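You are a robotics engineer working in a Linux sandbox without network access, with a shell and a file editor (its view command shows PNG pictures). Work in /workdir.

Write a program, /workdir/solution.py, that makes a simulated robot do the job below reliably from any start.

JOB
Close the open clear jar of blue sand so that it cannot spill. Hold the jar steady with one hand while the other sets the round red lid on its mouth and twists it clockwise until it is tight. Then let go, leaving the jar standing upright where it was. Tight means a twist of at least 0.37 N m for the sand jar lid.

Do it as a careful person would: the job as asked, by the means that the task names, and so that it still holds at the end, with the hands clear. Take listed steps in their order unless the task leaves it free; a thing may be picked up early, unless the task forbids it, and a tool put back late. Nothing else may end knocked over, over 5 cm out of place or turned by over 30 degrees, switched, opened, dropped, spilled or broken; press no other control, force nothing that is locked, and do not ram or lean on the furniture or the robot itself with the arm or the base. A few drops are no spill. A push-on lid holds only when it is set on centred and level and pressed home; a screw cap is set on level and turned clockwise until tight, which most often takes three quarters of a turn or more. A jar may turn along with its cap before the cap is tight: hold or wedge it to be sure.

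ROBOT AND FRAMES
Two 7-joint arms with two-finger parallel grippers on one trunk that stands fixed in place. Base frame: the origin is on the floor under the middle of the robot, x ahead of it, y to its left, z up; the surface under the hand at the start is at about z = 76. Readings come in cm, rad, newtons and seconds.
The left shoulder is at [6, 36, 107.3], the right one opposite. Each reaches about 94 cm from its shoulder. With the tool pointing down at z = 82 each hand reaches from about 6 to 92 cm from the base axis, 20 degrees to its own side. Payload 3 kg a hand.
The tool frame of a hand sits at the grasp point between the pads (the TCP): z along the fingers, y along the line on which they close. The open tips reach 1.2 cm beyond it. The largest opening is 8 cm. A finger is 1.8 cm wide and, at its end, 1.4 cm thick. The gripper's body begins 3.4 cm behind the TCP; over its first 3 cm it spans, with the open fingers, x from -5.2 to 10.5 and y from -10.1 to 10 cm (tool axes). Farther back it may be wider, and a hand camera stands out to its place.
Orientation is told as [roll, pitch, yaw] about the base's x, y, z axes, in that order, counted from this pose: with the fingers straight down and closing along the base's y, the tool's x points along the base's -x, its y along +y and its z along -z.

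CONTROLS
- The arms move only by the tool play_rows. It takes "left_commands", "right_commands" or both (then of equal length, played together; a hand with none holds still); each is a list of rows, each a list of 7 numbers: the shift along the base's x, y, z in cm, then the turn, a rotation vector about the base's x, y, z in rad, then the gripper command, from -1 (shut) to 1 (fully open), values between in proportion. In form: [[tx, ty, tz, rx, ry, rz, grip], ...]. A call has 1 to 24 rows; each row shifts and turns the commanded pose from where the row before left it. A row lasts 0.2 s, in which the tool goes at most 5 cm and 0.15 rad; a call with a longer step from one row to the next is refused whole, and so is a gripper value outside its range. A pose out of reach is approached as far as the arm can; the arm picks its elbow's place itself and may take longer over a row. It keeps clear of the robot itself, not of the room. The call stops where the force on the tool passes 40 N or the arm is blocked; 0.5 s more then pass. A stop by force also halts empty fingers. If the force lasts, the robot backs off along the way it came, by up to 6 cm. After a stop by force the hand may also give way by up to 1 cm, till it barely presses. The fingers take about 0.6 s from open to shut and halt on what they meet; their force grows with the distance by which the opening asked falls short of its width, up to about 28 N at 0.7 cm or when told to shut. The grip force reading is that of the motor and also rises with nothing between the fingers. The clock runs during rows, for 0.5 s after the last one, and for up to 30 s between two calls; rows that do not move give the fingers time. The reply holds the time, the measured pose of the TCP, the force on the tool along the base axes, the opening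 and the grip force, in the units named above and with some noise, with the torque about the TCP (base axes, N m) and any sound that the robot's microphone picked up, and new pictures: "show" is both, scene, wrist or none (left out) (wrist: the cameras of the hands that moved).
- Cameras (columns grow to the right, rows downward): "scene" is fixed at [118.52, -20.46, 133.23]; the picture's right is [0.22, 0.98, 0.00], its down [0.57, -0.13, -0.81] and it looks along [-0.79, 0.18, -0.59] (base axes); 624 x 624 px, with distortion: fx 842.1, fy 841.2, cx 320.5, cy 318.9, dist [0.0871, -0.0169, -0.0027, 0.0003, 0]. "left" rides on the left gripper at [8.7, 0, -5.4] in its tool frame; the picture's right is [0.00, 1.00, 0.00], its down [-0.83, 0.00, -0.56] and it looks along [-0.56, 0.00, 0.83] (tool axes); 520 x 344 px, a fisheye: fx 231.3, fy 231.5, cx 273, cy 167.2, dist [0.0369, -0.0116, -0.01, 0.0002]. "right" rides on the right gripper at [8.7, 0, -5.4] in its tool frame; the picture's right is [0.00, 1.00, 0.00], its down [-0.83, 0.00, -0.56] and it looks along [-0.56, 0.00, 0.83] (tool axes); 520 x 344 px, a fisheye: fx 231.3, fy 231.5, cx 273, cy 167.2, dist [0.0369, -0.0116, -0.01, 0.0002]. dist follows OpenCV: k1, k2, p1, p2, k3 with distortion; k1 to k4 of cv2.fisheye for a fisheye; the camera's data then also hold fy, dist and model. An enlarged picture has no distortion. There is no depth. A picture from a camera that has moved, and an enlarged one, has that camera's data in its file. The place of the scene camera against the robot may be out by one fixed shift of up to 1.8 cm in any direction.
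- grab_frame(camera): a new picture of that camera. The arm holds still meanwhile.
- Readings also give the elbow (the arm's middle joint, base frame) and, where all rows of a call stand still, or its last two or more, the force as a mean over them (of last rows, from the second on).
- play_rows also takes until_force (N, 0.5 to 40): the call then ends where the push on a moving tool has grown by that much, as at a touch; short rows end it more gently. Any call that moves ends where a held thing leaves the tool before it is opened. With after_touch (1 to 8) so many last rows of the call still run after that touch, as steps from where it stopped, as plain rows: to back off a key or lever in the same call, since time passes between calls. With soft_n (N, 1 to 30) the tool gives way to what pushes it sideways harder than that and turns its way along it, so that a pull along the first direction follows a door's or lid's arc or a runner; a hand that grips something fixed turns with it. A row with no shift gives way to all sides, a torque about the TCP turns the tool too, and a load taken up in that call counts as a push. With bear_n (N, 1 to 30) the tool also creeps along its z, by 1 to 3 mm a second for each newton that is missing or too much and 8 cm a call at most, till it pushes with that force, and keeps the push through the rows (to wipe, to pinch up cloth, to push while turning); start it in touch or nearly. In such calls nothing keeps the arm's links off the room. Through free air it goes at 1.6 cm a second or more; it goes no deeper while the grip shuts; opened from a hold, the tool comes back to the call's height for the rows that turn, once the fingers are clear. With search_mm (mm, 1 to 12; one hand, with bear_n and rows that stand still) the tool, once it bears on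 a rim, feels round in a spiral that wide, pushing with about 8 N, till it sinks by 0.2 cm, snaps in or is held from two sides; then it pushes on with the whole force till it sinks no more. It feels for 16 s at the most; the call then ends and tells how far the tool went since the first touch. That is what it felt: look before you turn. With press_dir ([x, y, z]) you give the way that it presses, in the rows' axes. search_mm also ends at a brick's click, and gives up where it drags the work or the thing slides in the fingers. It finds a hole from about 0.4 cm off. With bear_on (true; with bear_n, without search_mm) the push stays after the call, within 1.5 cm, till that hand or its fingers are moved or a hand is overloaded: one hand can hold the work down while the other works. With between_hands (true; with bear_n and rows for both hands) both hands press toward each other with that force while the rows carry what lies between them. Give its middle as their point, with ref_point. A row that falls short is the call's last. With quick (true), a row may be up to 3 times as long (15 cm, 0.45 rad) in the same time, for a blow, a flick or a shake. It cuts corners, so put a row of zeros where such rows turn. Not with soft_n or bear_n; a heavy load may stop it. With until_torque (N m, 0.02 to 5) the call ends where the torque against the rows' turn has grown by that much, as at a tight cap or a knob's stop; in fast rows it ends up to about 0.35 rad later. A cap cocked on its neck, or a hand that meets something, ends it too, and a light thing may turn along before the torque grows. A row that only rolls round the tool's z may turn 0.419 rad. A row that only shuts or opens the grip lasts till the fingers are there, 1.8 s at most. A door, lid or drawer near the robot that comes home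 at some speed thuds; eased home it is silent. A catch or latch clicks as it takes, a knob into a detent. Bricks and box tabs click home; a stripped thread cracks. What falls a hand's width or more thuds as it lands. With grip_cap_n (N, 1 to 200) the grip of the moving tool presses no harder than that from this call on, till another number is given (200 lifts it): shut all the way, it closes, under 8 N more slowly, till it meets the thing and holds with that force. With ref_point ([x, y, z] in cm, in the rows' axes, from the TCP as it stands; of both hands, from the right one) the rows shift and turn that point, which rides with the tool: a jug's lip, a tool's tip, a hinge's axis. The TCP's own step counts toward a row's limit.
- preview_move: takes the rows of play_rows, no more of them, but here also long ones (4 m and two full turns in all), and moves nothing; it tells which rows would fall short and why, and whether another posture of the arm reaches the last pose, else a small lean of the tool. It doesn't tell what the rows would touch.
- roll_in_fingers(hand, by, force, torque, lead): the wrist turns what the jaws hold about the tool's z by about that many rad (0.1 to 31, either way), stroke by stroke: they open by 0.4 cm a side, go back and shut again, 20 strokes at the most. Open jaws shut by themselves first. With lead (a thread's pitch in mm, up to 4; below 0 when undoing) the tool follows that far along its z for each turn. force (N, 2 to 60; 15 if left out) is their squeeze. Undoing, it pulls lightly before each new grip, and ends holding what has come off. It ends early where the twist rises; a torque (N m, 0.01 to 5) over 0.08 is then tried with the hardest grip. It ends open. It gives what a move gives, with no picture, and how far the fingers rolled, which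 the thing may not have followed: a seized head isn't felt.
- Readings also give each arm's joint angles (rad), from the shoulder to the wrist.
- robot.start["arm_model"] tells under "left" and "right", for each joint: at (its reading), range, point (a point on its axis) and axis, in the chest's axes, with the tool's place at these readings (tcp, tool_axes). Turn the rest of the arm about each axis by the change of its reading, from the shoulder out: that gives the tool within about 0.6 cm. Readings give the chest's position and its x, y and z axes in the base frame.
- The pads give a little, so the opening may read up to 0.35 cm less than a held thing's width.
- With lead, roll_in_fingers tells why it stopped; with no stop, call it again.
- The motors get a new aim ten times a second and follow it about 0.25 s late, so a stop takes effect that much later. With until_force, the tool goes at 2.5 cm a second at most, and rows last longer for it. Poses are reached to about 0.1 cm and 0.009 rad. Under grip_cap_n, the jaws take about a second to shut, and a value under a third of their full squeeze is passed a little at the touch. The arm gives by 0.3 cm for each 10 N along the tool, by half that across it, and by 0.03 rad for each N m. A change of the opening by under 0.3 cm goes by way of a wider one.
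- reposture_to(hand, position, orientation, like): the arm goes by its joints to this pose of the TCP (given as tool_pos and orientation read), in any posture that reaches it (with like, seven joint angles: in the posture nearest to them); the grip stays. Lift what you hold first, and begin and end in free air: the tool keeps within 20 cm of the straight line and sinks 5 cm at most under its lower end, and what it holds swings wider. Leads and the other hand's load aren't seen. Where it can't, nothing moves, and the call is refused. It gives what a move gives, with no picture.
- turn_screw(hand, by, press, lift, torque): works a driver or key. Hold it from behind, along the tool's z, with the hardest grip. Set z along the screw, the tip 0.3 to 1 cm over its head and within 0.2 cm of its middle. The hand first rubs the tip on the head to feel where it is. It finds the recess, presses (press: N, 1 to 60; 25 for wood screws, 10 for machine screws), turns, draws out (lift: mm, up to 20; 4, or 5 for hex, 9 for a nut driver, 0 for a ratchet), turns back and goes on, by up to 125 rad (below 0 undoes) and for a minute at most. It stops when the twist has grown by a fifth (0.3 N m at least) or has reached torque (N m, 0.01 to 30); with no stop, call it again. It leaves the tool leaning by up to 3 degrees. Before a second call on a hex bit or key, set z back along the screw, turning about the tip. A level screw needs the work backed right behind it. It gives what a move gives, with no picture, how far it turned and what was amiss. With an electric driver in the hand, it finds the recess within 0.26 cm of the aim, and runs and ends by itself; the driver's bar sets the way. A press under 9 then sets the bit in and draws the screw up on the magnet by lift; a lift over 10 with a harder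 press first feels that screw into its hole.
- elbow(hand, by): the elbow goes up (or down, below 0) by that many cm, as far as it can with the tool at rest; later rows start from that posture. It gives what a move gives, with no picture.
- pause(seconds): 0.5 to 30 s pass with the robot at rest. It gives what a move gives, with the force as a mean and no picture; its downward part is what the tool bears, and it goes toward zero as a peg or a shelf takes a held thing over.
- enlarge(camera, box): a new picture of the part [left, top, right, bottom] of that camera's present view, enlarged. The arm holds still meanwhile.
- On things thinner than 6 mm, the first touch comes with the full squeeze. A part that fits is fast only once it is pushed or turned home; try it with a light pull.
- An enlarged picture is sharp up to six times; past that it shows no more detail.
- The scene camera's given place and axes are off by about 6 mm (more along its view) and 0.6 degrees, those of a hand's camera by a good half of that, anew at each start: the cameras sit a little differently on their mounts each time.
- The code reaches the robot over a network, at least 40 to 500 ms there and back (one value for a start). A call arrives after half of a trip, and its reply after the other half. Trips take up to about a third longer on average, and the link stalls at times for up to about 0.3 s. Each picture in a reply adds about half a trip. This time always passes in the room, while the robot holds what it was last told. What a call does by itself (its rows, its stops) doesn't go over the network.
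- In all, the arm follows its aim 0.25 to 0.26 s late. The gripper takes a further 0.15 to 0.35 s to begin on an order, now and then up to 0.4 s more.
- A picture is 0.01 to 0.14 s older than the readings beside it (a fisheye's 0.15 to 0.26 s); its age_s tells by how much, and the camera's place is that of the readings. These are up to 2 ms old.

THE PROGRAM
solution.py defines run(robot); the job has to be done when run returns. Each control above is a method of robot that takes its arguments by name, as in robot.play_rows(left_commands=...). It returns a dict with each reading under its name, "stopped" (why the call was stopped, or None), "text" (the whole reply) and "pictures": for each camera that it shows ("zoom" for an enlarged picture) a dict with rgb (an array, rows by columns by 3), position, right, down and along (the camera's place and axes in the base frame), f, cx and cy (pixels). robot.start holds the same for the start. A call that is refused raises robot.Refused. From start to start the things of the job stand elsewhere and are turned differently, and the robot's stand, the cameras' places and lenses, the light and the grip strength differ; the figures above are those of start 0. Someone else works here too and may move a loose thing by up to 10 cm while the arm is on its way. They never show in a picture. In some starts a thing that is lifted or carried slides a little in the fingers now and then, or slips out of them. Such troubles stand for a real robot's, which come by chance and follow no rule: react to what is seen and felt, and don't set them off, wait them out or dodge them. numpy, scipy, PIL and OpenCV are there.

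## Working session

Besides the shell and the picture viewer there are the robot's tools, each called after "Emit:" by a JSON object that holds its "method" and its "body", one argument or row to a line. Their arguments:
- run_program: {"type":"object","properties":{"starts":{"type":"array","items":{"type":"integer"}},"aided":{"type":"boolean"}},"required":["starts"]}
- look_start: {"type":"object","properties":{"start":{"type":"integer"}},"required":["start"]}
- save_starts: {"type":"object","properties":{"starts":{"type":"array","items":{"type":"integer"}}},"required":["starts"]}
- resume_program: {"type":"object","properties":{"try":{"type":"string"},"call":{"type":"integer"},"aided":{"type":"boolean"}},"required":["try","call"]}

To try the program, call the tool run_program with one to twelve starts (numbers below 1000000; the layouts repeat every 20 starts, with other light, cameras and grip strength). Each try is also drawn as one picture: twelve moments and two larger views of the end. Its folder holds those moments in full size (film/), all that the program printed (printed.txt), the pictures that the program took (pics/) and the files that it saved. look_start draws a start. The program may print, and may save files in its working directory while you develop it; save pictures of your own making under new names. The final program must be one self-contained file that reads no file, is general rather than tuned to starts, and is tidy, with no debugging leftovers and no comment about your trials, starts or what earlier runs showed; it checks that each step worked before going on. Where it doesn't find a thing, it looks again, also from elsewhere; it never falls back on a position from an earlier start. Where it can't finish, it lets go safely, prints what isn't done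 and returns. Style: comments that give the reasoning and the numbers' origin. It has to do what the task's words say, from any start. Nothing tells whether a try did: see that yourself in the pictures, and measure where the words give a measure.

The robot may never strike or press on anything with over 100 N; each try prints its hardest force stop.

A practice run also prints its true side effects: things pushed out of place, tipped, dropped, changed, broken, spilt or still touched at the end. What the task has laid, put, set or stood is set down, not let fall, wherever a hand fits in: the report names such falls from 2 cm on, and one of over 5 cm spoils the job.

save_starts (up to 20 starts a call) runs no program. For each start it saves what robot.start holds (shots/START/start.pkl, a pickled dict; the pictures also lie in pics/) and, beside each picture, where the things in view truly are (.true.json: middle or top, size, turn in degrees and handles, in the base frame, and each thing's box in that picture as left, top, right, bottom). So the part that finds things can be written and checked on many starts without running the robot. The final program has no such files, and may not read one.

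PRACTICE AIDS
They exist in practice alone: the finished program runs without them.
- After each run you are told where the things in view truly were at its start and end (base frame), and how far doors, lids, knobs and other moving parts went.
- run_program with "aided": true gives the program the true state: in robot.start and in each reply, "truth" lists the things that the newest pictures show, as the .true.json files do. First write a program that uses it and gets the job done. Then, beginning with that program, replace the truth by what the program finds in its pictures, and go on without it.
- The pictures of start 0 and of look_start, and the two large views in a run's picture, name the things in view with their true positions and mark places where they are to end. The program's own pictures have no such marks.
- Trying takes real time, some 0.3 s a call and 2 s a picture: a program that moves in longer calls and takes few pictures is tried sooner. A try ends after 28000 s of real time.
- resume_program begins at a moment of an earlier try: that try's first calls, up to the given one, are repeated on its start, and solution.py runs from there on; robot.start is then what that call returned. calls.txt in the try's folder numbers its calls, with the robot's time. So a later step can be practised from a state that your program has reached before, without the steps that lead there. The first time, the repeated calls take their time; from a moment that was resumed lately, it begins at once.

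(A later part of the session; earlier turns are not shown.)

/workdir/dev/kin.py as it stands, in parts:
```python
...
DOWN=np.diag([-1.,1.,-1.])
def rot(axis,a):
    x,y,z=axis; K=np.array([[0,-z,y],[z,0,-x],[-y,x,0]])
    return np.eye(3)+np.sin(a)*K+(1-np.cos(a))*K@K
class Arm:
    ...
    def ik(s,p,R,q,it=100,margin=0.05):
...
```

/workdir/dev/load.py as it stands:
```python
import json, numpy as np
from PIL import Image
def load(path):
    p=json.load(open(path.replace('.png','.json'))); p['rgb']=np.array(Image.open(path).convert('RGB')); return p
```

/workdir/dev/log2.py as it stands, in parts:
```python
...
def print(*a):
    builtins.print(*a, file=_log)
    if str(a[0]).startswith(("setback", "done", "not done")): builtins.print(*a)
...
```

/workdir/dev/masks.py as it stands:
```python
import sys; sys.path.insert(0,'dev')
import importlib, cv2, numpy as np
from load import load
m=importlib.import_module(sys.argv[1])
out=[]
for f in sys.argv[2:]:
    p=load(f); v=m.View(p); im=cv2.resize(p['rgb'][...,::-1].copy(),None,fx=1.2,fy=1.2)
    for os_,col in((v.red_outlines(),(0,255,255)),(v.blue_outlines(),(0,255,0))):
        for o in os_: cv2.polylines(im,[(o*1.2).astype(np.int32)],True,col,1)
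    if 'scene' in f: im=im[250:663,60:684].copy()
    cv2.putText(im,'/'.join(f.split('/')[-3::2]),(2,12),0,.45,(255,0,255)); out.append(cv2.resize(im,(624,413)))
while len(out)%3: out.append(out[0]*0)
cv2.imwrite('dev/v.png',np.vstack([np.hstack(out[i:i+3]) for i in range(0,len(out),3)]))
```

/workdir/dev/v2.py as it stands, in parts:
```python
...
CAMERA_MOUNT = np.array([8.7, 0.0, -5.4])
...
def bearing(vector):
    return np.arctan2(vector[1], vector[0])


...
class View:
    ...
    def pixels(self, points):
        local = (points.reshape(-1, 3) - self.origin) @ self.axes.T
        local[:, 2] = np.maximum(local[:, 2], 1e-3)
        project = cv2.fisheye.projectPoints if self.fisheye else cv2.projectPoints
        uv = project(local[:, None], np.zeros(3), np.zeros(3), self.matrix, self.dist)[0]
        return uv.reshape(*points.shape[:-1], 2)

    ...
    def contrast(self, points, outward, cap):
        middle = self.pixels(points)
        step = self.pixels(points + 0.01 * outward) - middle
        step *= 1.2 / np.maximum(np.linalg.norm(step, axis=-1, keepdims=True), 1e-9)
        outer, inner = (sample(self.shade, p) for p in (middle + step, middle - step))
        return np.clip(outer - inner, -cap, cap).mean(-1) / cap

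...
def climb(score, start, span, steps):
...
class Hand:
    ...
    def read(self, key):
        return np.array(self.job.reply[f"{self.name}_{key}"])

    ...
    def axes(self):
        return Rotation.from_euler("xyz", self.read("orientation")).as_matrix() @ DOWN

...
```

```bash
cd /workdir && ls runs/013_start0; grep -v '^  \. ' runs/013_start0/log.txt | cut -c1-230; grep -A14 '== seat_lid' runs/013_start0/log.txt | grep '^  \. ' | cut -c1-330
```

```text
calls.txt
film
film.png
log.txt
pics
printed.txt
solution.py
== close_jar t=0
== survey t=0
LID t=1 (array([69.63,  4.99, 76.71]), array([-0.37, -0.01,  0.01])) L[70.0, 5.0, 76.7]y-90t0 J[77.0, -5.4, 81.4]y-138t0
SAND t=1 (array([76.49, -5.39]), array([-0.51,  0.01]))
== pick_lid t=1
== hover_over_lid t=1
LID t=5 (array([69.78,  5.14, 76.71]), array([-0.22,  0.14,  0.01])) L[70.0, 5.0, 76.7]y-90t0 J[77.0, -5.4, 81.4]y-138t0
SAND t=5 (array([76.8 , -5.36]), array([-0.2 ,  0.04]))
LID t=8 (array([69.87,  5.07, 76.71]), array([-0.13,  0.07,  0.01])) L[70.0, 5.0, 76.7]y-90t0 J[77.0, -5.4, 81.4]y-138t0
SAND t=8 None
LID t=11 (array([69.94,  5.08, 76.71]), array([-0.06,  0.08,  0.01])) L[70.0, 5.0, 76.7]y-90t0 J[77.0, -5.4, 81.4]y-138t0
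SAND t=11 None
FIT t=11 [70.01  5.05 76.64] err [ 0.01  0.05 -0.06] inhand [-0.21  0.06  3.33] tilt [-0.09 -0.04] w 8.03 L[70.0, 5.0, 76.7]y-90t0 J[77.0, -5.4, 81.4]y-138t0
FIT t=18 [69.99  5.02 76.74] err [-0.01  0.02  0.04] inhand [ 0.   -0.01  0.62] tilt [-0.17  0.03] w 7.37 L[70.0, 5.0, 76.7]y-90t0 J[77.0, -5.4, 81.4]y-138t0
FIT t=26 [51.93 24.   97.34] err [0.03 0.   0.04] inhand [-0.04 -0.    0.63] tilt [ 0.21 -0.2 ] w 7.37 L[51.9, 24.0, 97.3]y-68t0 J[77.0, -5.4, 81.4]y-138t0
== hold_jar t=26
== approach_jar t=26
SAND t=31 (array([76.9 , -5.22]), array([-0.1 ,  0.18]))
JAR t=31 [76.86 -5.24] [-0.14  0.16] 0.92 L[51.9, 24.0, 97.3]y-68t0 J[77.0, -5.4, 81.4]y-138t0
SAND t=34 (array([76.9 , -5.21]), array([-0.1 ,  0.19]))
JAR t=34 [76.92 -5.23] [-0.08  0.17] 0.85 L[51.9, 24.0, 97.3]y-68t0 J[77.0, -5.4, 81.4]y-138t0
SAND t=36 (array([76.94, -5.17]), array([-0.06,  0.23]))
JAR t=36 [76.84 -5.39] [-0.16  0.01] 0.6 L[51.9, 24.0, 97.3]y-68t0 J[77.0, -5.4, 81.4]y-138t0
SAND t=39 (array([76.85, -5.29]), array([-0.15,  0.11]))
JAR t=39 [76.79 -5.47] [-0.21 -0.07] 0.61 L[51.9, 24.0, 97.3]y-68t0 J[77.0, -5.4, 81.4]y-138t0
== grip_jar t=43
JAR t=46 [76.74 -5.56] [-0.16 -0.26] 0.27 L[51.9, 24.0, 97.3]y-68t0 J[76.9, -5.3, 81.4]y-138t0
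== bring_jar_in_reach t=46
== carry_jar t=46 [71.74 -3.67]
== grip_jar t=53
JAR t=56 [71.44 -3.73] [-0.46 -0.33] 0.27 L[51.9, 24.0, 97.3]y-68t0 J[71.9, -3.4, 81.4]y-135t0
FIT t=57 [51.93 24.   97.34] err [0.03 0.   0.04] inhand [-0.04  0.01  0.63] tilt [ 0.24 -0.3 ] w 7.37 L[51.9, 24.0, 97.3]y-68t0 J[71.9, -3.4, 81.4]y-135t0
== seat_lid t=57
FIT t=62 [71.34 -3.57 89.64] err [0.04 0.13 0.04] inhand [-0.05 -0.01  0.62] tilt [-0.19 -0.63] w 7.37 L[71.3, -3.7, 89.6]y-2t0 J[71.9, -3.4, 81.4]y-135t0
FIT t=74 [65.57 -8.58 93.27] err [-6.23 -5.18  6.37] inhand [ 7.31  3.3  -5.83] tilt [0. 0.] w 7.36 L[71.8, -3.4, 86.9]y-4t4 J[71.8, -3.4, 81.4]y-135t0
setback: the lid did not go over the neck
== clear_hands t=74
== release_jar t=80
== close_jar t=90
== survey t=90
LID t=91 (array([70.15, -1.74, 87.51]), array([-1.65,  1.66,  0.81])) L[71.8, -3.4, 86.7]y-4t0 J[71.8, -3.4, 81.4]y-135t0
SAND t=91 (array([71.63, -3.51]), array([-0.17, -0.11]))
== pick_lid t=91
== hover_over_lid t=91
LID t=95 None L[71.8, -3.4, 86.7]y-4t0 J[71.8, -3.4, 81.4]y-135t0
SAND t=95 None
setback: the lid is no longer under the hand
== clear_hands t=95
== release_jar t=99
== close_jar t=100
== survey t=100
LID t=101 (array([70.23, -1.86, 87.51]), array([-1.57,  1.54,  0.81])) L[71.8, -3.4, 86.7]y-4t0 J[71.8, -3.4, 81.4]y-135t0
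SAND t=101 (array([71.77, -3.62]), array([-0.03, -0.22]))
== pick_lid t=101
== hover_over_lid t=101
LID t=105 None L[71.8, -3.4, 86.7]y-4t0 J[71.8, -3.4, 81.4]y-135t0
SAND t=105 None
setback: the lid is no longer under the hand
== clear_hands t=105
== release_jar t=109
not done
  . t=59.7 l p=[71.38 -3.73 96.2 ] F=[0.2 0.5 0.1] M=[-0.03  0.03  0.  ] oM=-0.01 w=7.37 g=27.6 q=[ 0.53  0.83  0.04  1.1  -0.03  1.21  1.71]  
  . t=61.2 l p=[71.32 -3.7  90.27] F=[-0.1  0.8  0.4] M=[-0.02  0.01 -0.01] oM=-0.01 w=7.37 g=28.4 q=[ 0.53  0.88  0.03  1.16 -0.03  1.1   1.71]  
  . t=62.0 l p=[71.3  -3.7  90.27] F=[-0.17 -0.29 -0.05] M=[-0.05 -0.01 -0.01] oM=0.0 w=7.37 g=28.1 q=[ 0.53  0.88  0.03  1.16 -0.03  1.1   1.71]  
  . t=63.4 l p=[71.38 -3.84 89.19] F=[ 0.1 -0.4 -0.6] M=[-0.02 -0.02 -0.02] oM=-0.02 w=7.37 g=28.4 q=[ 0.53  0.9   0.03  1.15 -0.03  1.09  1.71]  
  . t=65.6 l p=[71.31 -3.85 88.16] F=[0.6 0.2 0.7] M=[0.   0.01 0.01] oM=0.0 w=7.37 g=28.1 q=[ 0.53  0.91  0.03  1.16 -0.03  1.07  1.71] stopped in row 8 (left hand): the force on the tool changed by as much as was asked; the commanded pose now lies on the row's line, as far a 
  . t=73.0 l p=[71.73 -3.47 87.52] F=[-0.46  0.4   7.03] M=[ 0.03  0.04 -0.01] oM=-0.03 w=7.36 g=27.5 q=[ 0.52  0.91  0.03  1.19 -0.03  1.02  1.69] stopped in row 3 (left hand): it sank and bears again, or is held from two sides; the commanded pose is now the measured one ['the left tool went since the first touch: [0.39, 0.38, 
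  . t=73.8 l p=[71.73 -3.49 87.53] F=[1.01 0.05 0.44] M=[ 0.01  0.   -0.01] oM=0.0 w=7.36 g=27.9 q=[ 0.52  0.91  0.03  1.19 -0.03  1.02  1.69]  
  . t=75.2 l p=[71.73 -3.49 87.52] F=[0.17 0.01 0.16] M=[0.01 0.   0.  ] oM=-0.03 w=8.01 g=0.1 q=[ 0.52  0.91  0.03  1.19 -0.03  1.02  1.69]  
  . t=76.8 l p=[71.77 -3.31 96.05] F=[ 0.3 -0.2 -0.5] M=[0.04 0.01 0.02] oM=-0.01 w=8.01 g=0.1 q=[ 0.52  0.81  0.03  1.14 -0.02  1.17  1.69]  
  . t=79.9 l p=[51.95 23.93 97.97] F=[0.4 0.  0.2] M=[0.05 0.01 0.05] oM=0.0 w=8.01 g=0.1 q=[ 0.2  -0.09  0.06  2.44  0.01  0.79  0.25]  
```

View /workdir/runs/013_start0/film.png

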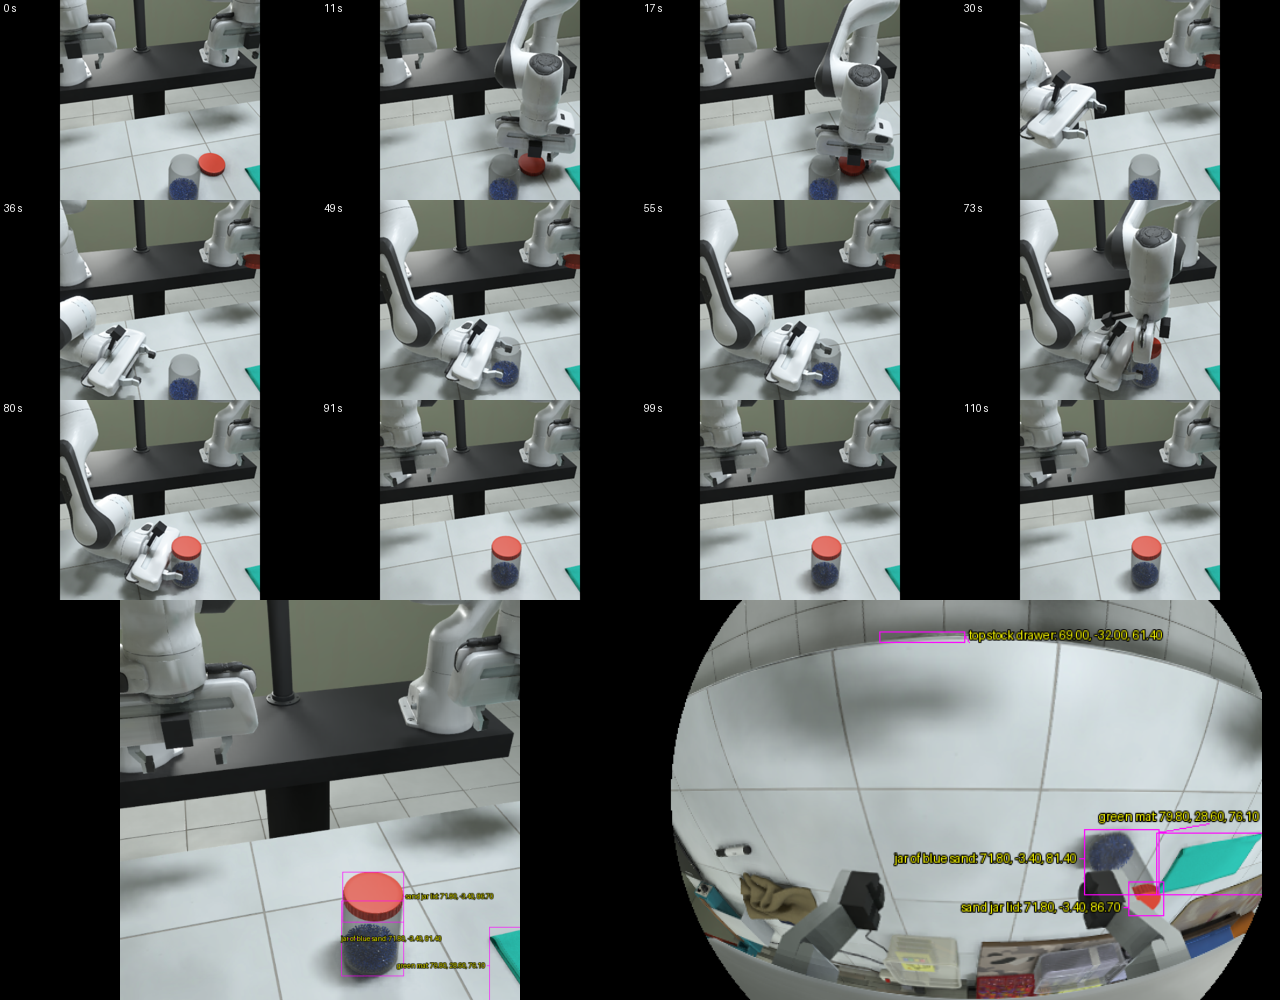

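```bash
cd /workdir && ls runs/013_start0/pics/*.png | xargs -n1 basename | tr '\n' ' '; P=runs/013_start0/pics; python3 dev/masks.py v2 $(ls $P/*right.png | tail -3) $(ls $P/*left.png | tail -6 | head -4); ls $P/*right.png | tail -3
```

```text
000_left.png 000_right.png 000_scene.png 001_left.png 003_left.png 006_left.png 008_left.png 015_left.png 020_left.png 023_right.png 025_right.png 028_right.png 030_right.png 035_right.png 044_right.png 045_left.png 049_left.png 054_left.png 064_left.png 067_left.png 072_left.png 074_left.png runs/013_start0/pics/030_right.png
runs/013_start0/pics/035_right.png
runs/013_start0/pics/044_right.png
```

View /workdir/dev/v.png

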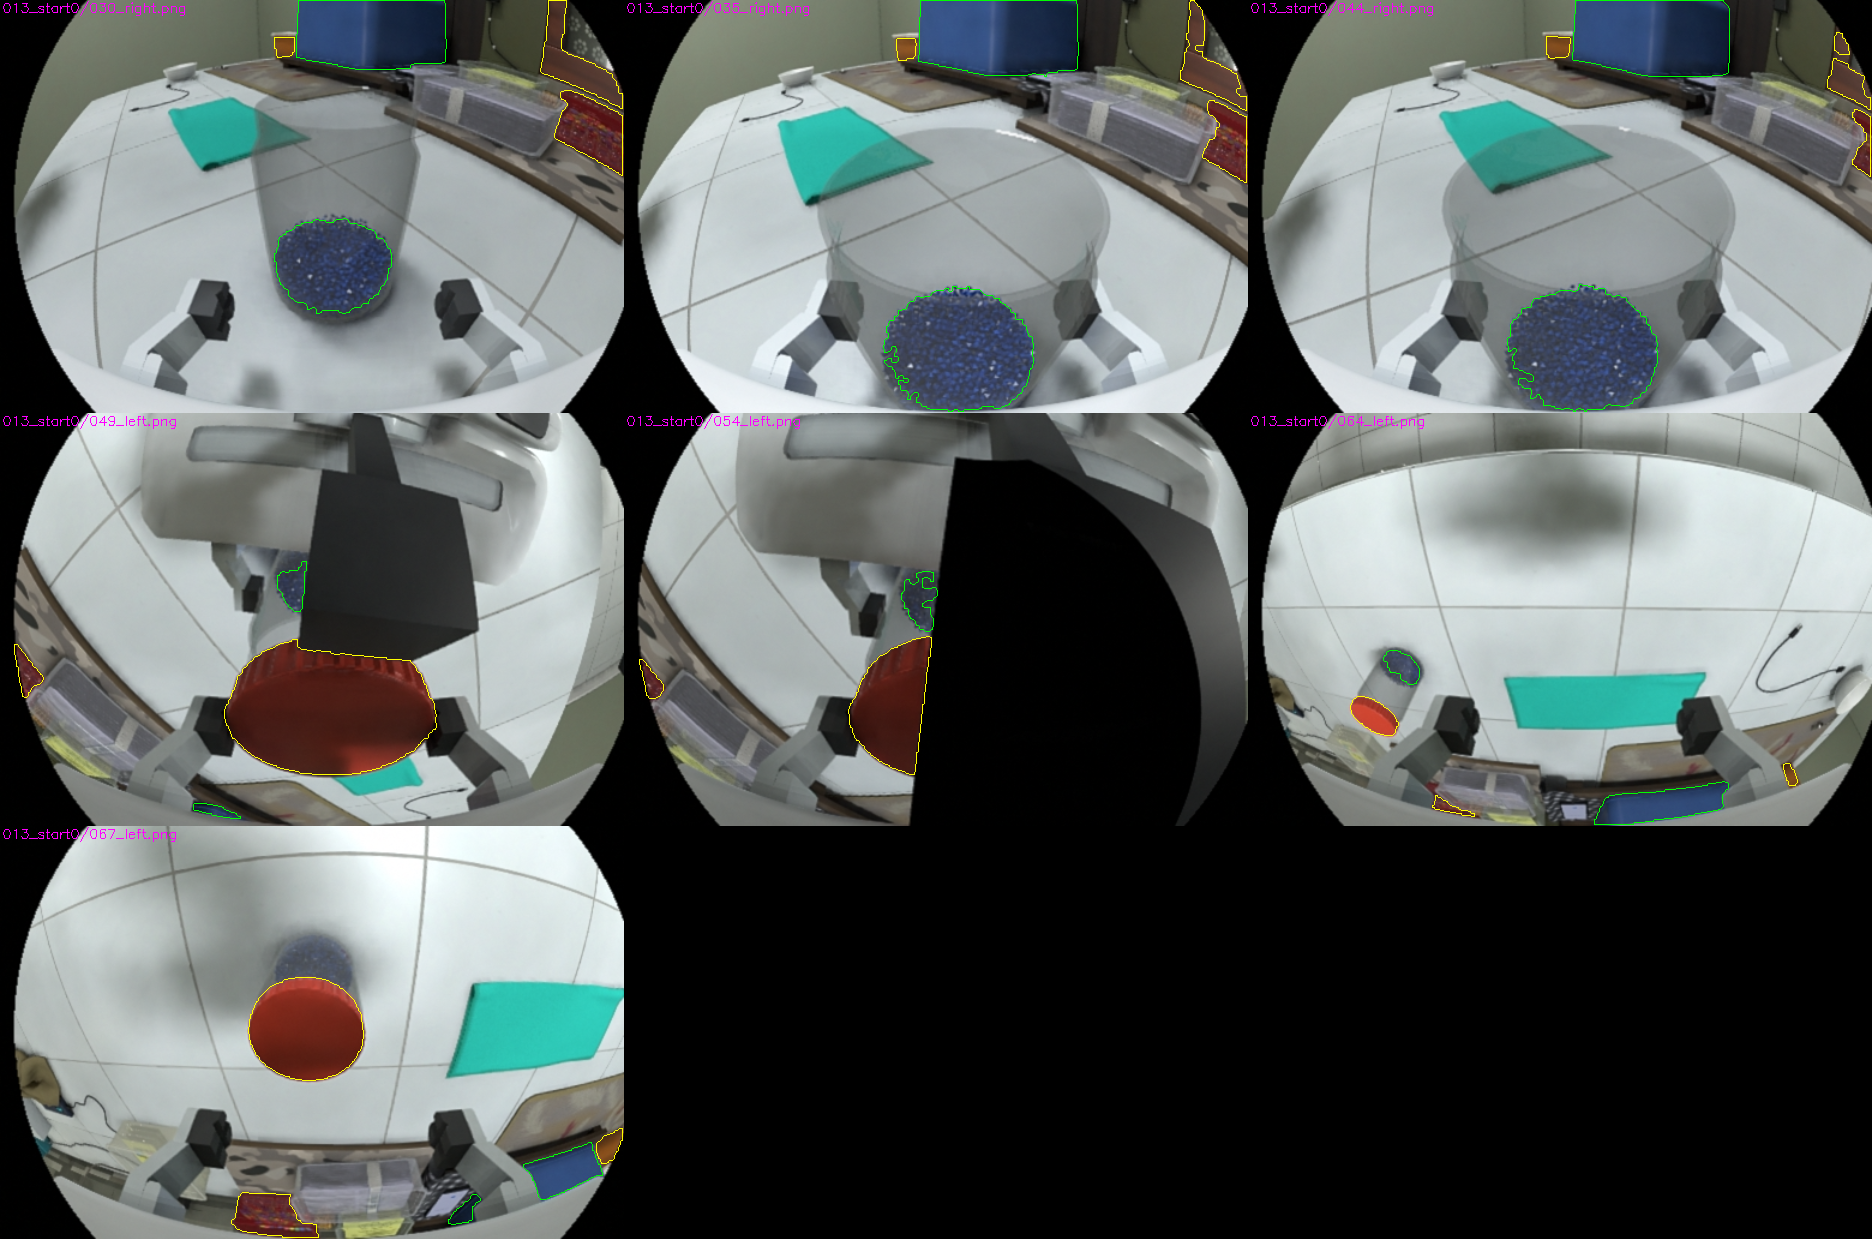

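```bash
cd /workdir && cat > dev/t7.py <<'EOF'
import sys; sys.path.insert(0,'dev')
from v2 import *
from load import load
np.set_printoptions(precision=2,suppress=True,linewidth=200)
M=np.array([[0,1,0],[-0.83,0,-0.56],[-0.56,0,0.83]]); M=M/np.linalg.norm(M,axis=1,keepdims=True)
h=View(load('runs/013_start0/pics/044_right.png'))
import itertools
ims=[]
for k in ('049','054'):
    p=load(f'runs/013_start0/pics/{k}_left.png'); v=View(p)
    R=(np.linalg.inv(M)@v.axes).T; v.origin=v.origin+R@(np.array([8.85,-0.1,-5.23])-CAMERA_MOUNT)
    if k=='049':
        obs=np.array([(321,469),(460,497),(477,630),(299,648),(412,660)],float); obs[:,1]-=413; obs/=1.2
        def corners(q): # half width, half height, front, back  (camera axes: right, down, along)
            a,b,f,bk=q[:4]
            return h.origin+np.array([(-a,-b,bk),(a,-b,bk),(a,-b,f),(-a,-b,f),(a,b,f)])@h.axes+q[4:7]@h.axes
        best=None
        for sgn in (1,-1):
            f=least_squares(lambda q:np.r_[(v.pixels(corners(q))-obs).ravel(),3*q[4:7],10*(q[0]*sgn-q[1])],[1.2*sgn,1.2,0,-2.5,0,0,0])
            print(sgn,f.x,f.cost,f.fun)
    print(k,'capper lens in holder camera axes',h.axes@(v.origin-h.origin))
EOF
python3 dev/t7.py; python3 - <<'EOF'
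from PIL import Image
a=Image.open('/workdir/runs/013_start0/film/07_73s.png') if __import__('os').path.exists('/workdir/runs/013_start0/film/07_73s.png') else None
print(a and a.size)
import glob
f=sorted(glob.glob('/workdir/runs/013_start0/film/*'))[7]; a=Image.open(f); print(f,a.size)
w,h=a.size
a.crop((int(w*.35),int(h*.4),int(w*.85),int(h*.95))).resize((1000,1100),Image.LANCZOS).save('/workdir/dev/v.png')
EOF
```

```text
1 [-0.72 -0.34 -2.27 -4.31  0.45 -1.18 -0.  ] 3496.067594655916 [ -0.98   8.98  35.4   21.18 -56.61 -15.22   4.99 -41.4   -2.19   0.2    1.34  -3.54  -0.    -3.78]
-1 [-0.17 -0.08 -4.83 -5.31  0.99 -2.01 -0.  ] 3507.1857783427854 [ -1.09   9.01  35.53  21.26 -56.57 -15.14   4.92 -41.33  -2.15  -0.1    2.96  -6.02  -0.     2.44]
049 capper lens in holder camera axes [ 1.15 -2.26 -5.61]
054 capper lens in holder camera axes [ 1.17 -0.3  -3.7 ]
(640, 400)
/workdir/runs/013_start0/film/07_73s.png (640, 400)
```

View /workdir/dev/v.png

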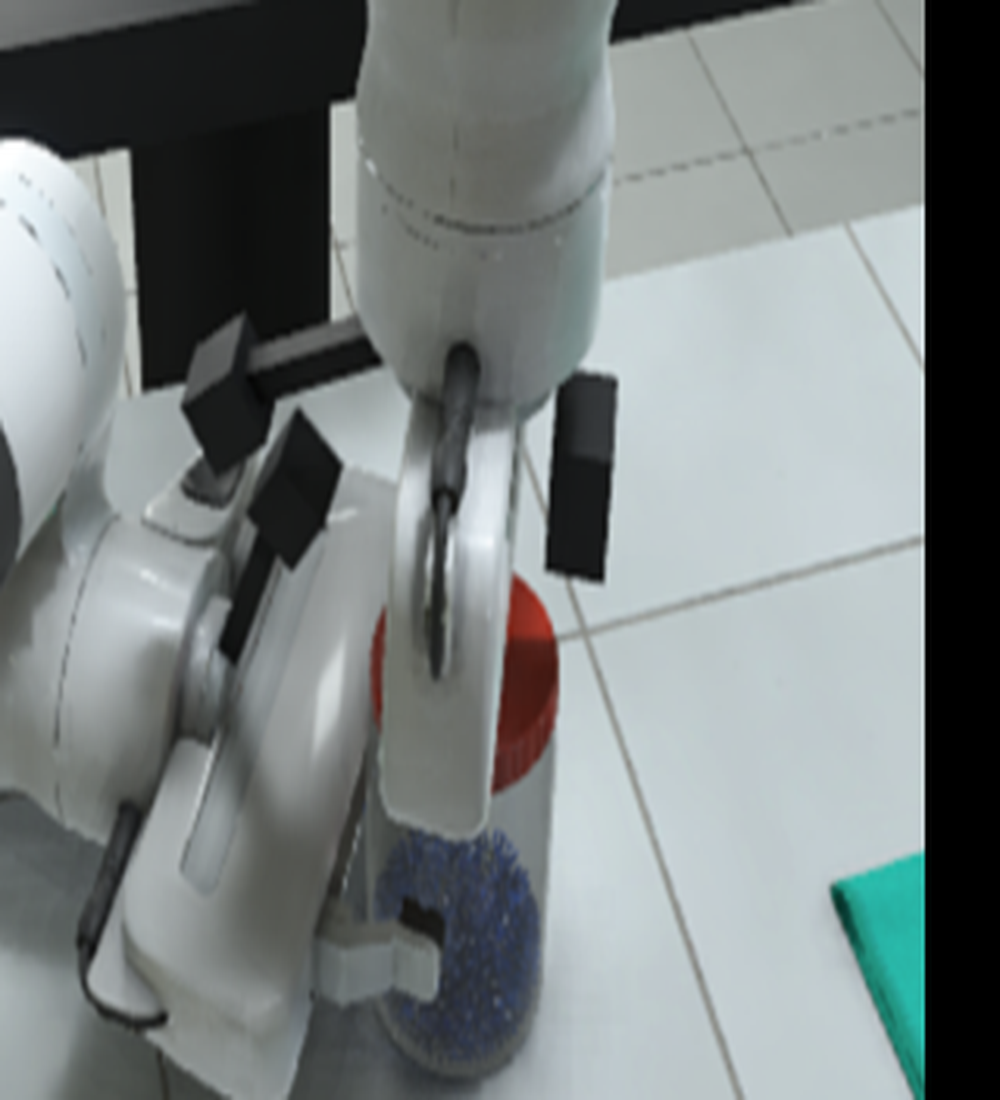

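```bash
cd /workdir && python3 - <<'EOF'
s=open('dev/t7.py').read()
s=s.replace("np.array([(-a,-b,bk),(a,-b,bk),(a,-b,f),(-a,-b,f),(a,b,f)])","np.array([(a,b,bk),(-a,b,bk),(-a,-b,bk),(a,-b,bk),(-a,-b,f)])").replace("for sgn in (1,-1)","for sgn in (1,)")
open('dev/t7.py','w').write(s)
EOF
python3 dev/t7.py
```

```text
1 [ 1.12  1.27 -0.7  -2.66  0.05 -0.09  0.  ] 299.6901963757231 [  0.96   0.76  -4.79   0.74  -0.33  13.78   1.21 -17.18   3.19   8.67   0.15  -0.27   0.    -1.49]
049 capper lens in holder camera axes [ 1.15 -2.26 -5.61]
054 capper lens in holder camera axes [ 1.17 -0.3  -3.7 ]
```

```bash
cd /workdir && cat > dev/t8.py <<'EOF'
import sys; sys.path.insert(0,'dev')
from v2 import *
from load import load
np.set_printoptions(precision=2,suppress=True,linewidth=200)
M=np.array([[0,1,0],[-0.83,0,-0.56],[-0.56,0,0.83]]); M=M/np.linalg.norm(M,axis=1,keepdims=True)
ims=[]
for k,J in (('035',[76.9,-5.3]),('044',[71.9,-3.4])):
    p=load(f'runs/013_start0/pics/{k}_right.png'); v=View(p)
    R=(np.linalg.inv(M)@v.axes).T; tcp=v.origin-R@CAMERA_MOUNT; v.origin=tcp+R@np.array([8.55,-0.33,-5.18])
    J=np.r_[J,86.8]; h=bearing(R[:,2]); print('tcp',tcp,'true in hand',R.T@(J-tcp))
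    def ring(a): return np.c_[np.cos(h+a),np.sin(h+a),0*a]
    far,near=ring(np.linspace(-1.9,1.9,40)),ring(np.linspace(2.5,2*np.pi-2.5,24))
    for r in (3.25,3.3,3.35,3.4,3.45):
        def score(c): return v.contrast(c[:,None]+r*np.r_[far,near],np.r_[far,-near],0.1)
        b,s=climb(score,J,0.8,(0.1,0.025)); print(k,r,R.T@(b-J),round(float(s),2))
    im=cv2.resize(p['rgb'][...,::-1].copy(),None,fx=3,fy=3,interpolation=cv2.INTER_CUBIC)
    im=np.clip((im.astype(float)-100)*2.2,0,255).astype(np.uint8)
    for q in v.pixels(J+3.4*np.r_[far,near]): cv2.circle(im,tuple(((q+.5)*3).astype(int)),2,(0,0,255),-1)
    ims.append(im[250:850,380:1280])
cv2.imwrite('dev/v.png',np.hstack(ims))
EOF
python3 dev/t8.py
```

```text
tcp [76.34 -5.87 81.61] true in hand [5.21 0.12 0.67]
035 3.25 [ 0.24 -0.14 -0.41] 0.58
035 3.3 [ 0.22 -0.19 -0.35] 0.64
035 3.35 [ 0.17 -0.19 -0.26] 0.63
035 3.4 [ 0.12 -0.16 -0.17] 0.63
035 3.45 [ 0.07 -0.18 -0.1 ] 0.64
tcp [71.35 -4.01 81.53] true in hand [5.29 0.14 0.68]
044 3.25 [ 0.27 -0.18 -0.24] 0.78
044 3.3 [ 0.22 -0.14 -0.15] 0.79
044 3.35 [ 0.17 -0.14 -0.06] 0.78
044 3.4 [ 0.13 -0.14  0.03] 0.79
044 3.45 [ 0.08 -0.14  0.12] 0.79
```

View /workdir/dev/v.png

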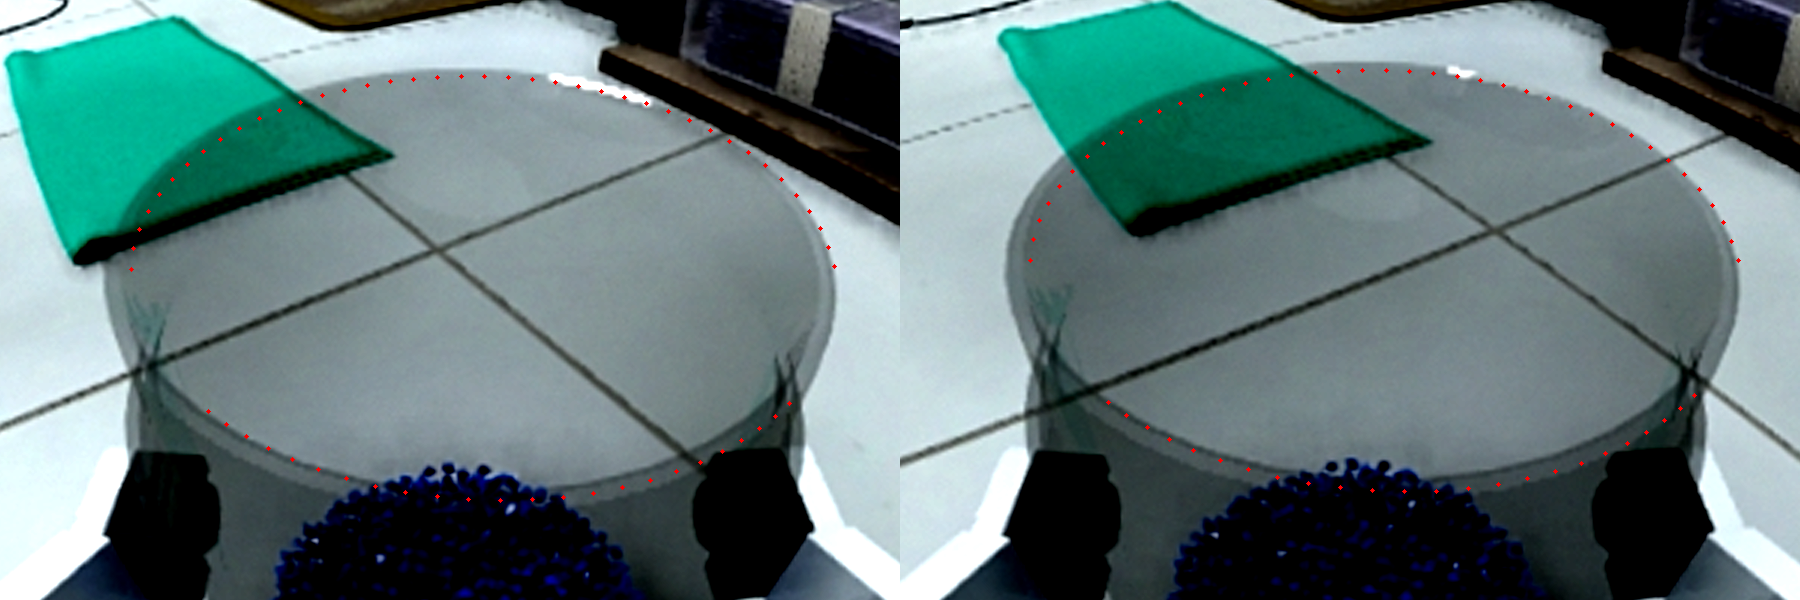

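```bash
cd /workdir && cat dev/kin.py | head -70
```

```text
import numpy as np, pickle
from scipy.spatial.transform import Rotation as Rot
DOWN=np.diag([-1.,1.,-1.])
def rot(axis,a):
    x,y,z=axis; K=np.array([[0,-z,y],[z,0,-x],[-y,x,0]])
    return np.eye(3)+np.sin(a)*K+(1-np.cos(a))*K@K
class Arm:
    def __init__(s,start,hand):
        m=start['arm_model'][hand]
        c=np.array(start['chest position']);A=np.array(start['chest axes']).T
        s.at=np.array(m['at']);s.rng=np.array(m['range'])
        s.pt=np.array(m['point'])@A.T+c
        s.ax=np.array(m['axis'])@A.T; s.ax/=np.linalg.norm(s.ax,axis=1)[:,None]
        s.tcp=A@np.array(m['tcp'])+c; s.R=A@np.array(m['tool_axes']).T
    def fk(s,q):
        R=np.eye(3);t=np.zeros(3);P=[];X=[]
        for p,a,d in zip(s.pt,s.ax,q-s.at):
            P.append(R@p+t);X.append(R@a)
            Q=rot(a,d); t=t+R@(p-Q@p); R=R@Q
        return R@s.tcp+t,R@s.R,np.array(P),np.array(X)
    def ik(s,p,R,q,it=100,margin=0.05):
        q=q.copy()
        for _ in range(it):
            p0,R0,P,X=s.fk(q)
            e=np.r_[(p-p0)/30,Rot.from_matrix(R@R0.T).as_rotvec()]
            if np.linalg.norm(e)<1e-3: return q
            J=np.vstack([np.cross(X,p0-P).T/30,X.T])
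            dq=J.T@np.linalg.solve(J@J.T+1e-3*np.eye(6),e)
            dq*=min(1,0.4/np.abs(dq).max())
            q=np.clip(q+dq,s.rng[:,0]+margin,s.rng[:,1]-margin)
        return None
def side(az,pitch):
    z=np.array([np.cos(az)*np.cos(pitch),np.sin(az)*np.cos(pitch),-np.sin(pitch)])
    x=np.array([np.cos(az)*np.sin(pitch),np.sin(az)*np.sin(pitch),np.cos(pitch)])
    return np.column_stack([x,np.cross(z,x),z])
```

```bash
cd /workdir && cat > dev/t9.py <<'EOF'
import sys; sys.path.insert(0,'dev')
from kin import *
np.set_printoptions(precision=2,suppress=True,linewidth=200)
st=pickle.load(open('shots/0/start.pkl','rb')); A=Arm(st,'left'); B=Arm(st,'right')
print(A.rng.T)
def down(yaw,lean=0): return rot([0,0,1],yaw)@rot([0,1,0],lean)@DOWN
S=np.array([6,36.]); SR=np.array([6,-36.])
for j in [(50,-10),(56,-5),(61,-10),(70,0),(75,5),(78,10),(66,-10),(58,-19),(60,15),(45,0)]:
    j=np.array(j,float); bl=np.arctan2(*(j-S)[::-1]); h=np.arctan2(*(j-SR)[::-1])+0.55
    out=[]
    for phi in(-0.7,-0.3,0.1,0.3,0.5):
        q=A.ik(np.r_[j,87.3],down(h+phi,0.22),np.array([0.5,0.85,0.03,1.2,0,1.05,1.5]),margin=0.0)
        out.append('   x    ' if q is None else f'{q[3]:.2f}/{q[6]:.2f}')
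    print(j,round(np.linalg.norm(j-S)),'h-bl',round(h-bl,2),out)
print('far lid: max distance by lean (camera outward), elbow joint')
for lean in(0,0.2,0.4,0.6):
    for z in (77.4,96):
        b=-0.5; last=None; q=np.array([0.5,0.85,0.03,1.2,0,1.05,-2.3])
        for d in np.arange(70,100,0.5):
            q=A.ik(np.r_[S+d*np.array([np.cos(b),np.sin(b)]),z],down(b-np.pi,lean),q,margin=0.03)
            if q is None: break
            last=d,q
        print(lean,z,last)
EOF
python3 dev/t9.py; grep '^  \. .* r ' runs/013_start0/log.txt | sed -n '1p;8p;12p;16p' | cut -c1-200
```

```text
[[-2.86 -1.73 -2.86  0.1  -2.86 -0.58 -3.65]
 [ 2.86  1.73  2.86  3.04  2.86  3.12  2.08]]
[ 50. -10.] 64 h-bl 1.89 ['1.80/1.09', '1.88/1.42', '1.95/1.78', '1.98/1.97', '2.00/2.08']
[56. -5.] 65 h-bl 1.79 ['1.73/1.00', '1.81/1.33', '1.89/1.68', '1.92/1.86', '1.95/2.06']
[ 61. -10.] 72 h-bl 1.69 ['1.32/0.95', '1.43/1.28', '1.53/1.63', '1.57/1.82', '1.61/2.00']
[70.  0.] 73 h-bl 1.57 ['1.16/0.84', '1.28/1.18', '1.40/1.52', '1.45/1.70', '1.50/1.88']
[75.  5.] 76 h-bl 1.51 ['0.91/0.78', '1.08/1.12', '1.23/1.47', '1.29/1.64', '1.35/1.82']
[78. 10.] 77 h-bl 1.47 ['0.76/0.74', '0.97/1.08', '1.14/1.43', '1.21/1.60', '1.27/1.78']
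[ 66. -10.] 76 h-bl 1.61 ['0.97/0.89', '1.13/1.24', '1.27/1.58', '1.33/1.77', '1.38/1.95']
[ 58. -19.] 76 h-bl 1.68 ['0.98/0.96', '1.14/1.31', '1.28/1.66', '1.34/1.85', '1.39/2.04']
[60. 15.] 58 h-bl 1.68 ['2.00/0.83', '2.07/1.14', '2.13/1.47', '2.16/1.65', '2.19/1.84']
[45.  0.] 53 h-bl 2.04 ['2.25/1.12', '2.31/1.45', '2.36/1.81', '2.39/2.01', '2.39/2.08']
far lid: max distance by lean (camera outward), elbow joint
0 77.4 (np.float64(80.0), array([ 0.45,  1.37,  0.13,  0.6 , -0.14,  1.17, -3.11]))
0 96 (np.float64(80.0), array([ 0.45,  1.12,  0.14,  0.6 , -0.13,  1.43, -3.11]))
0.2 77.4 (np.float64(83.5), array([ 0.45,  1.38,  0.13,  0.64, -0.15,  0.92, -3.1 ]))
0.2 96 (np.float64(84.0), array([ 0.45,  1.11,  0.13,  0.66, -0.13,  1.18, -3.11]))
0.4 77.4 (np.float64(86.5), array([ 0.44,  1.44,  0.15,  0.61, -0.19,  0.7 , -3.09]))
0.4 96 (np.float64(88.0), array([ 0.46,  1.25,  0.13,  0.48, -0.13,  1.01, -3.11]))
0.6 77.4 (np.float64(88.5), array([ 0.43,  1.5 ,  0.19,  0.59, -0.28,  0.46, -3.05]))
0.6 96 (np.float64(90.5), array([ 0.44,  1.2 ,  0.16,  0.67, -0.19,  0.68, -3.08]))
  . t=30.0 r p=[ 69.37 -16.05  96.05] F=[ 0.2  0.5 -0.7] M=[ 0.01 -0.02  0.01] oM=0.02 w=8.0 g=0.0 q=[-0.04  0.45  0.16  2.12  2.17  1.14  0.42]  
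  . t=38.7 r p=[ 73.2  -10.78  81.37] F=[ 0.07 -0.14 -0.02] M=[-0.01  0.02  0.01] oM=0.01 w=8.0 g=0.1 q=[0.05 0.9  0.15 1.79 2.24 1.16 0.28]  
  . t=45.7 r p=[76.45 -5.88 81.61] F=[ 0.35 -0.01  0.03] M=[0.03 0.   0.03] oM=-0.03 w=7.55 g=27.7 q=[0.11 0.98 0.18 1.6  2.27 1.05 0.32]  
  . t=52.3 r p=[71.42 -3.92 81.62] F=[-0.07 -0.02 -0.22] M=[-0.01  0.02  0.  ] oM=-0.02 w=8.0 g=0.0 q=[0.11 0.91 0.22 1.76 2.28 1.1  0.24]  
```

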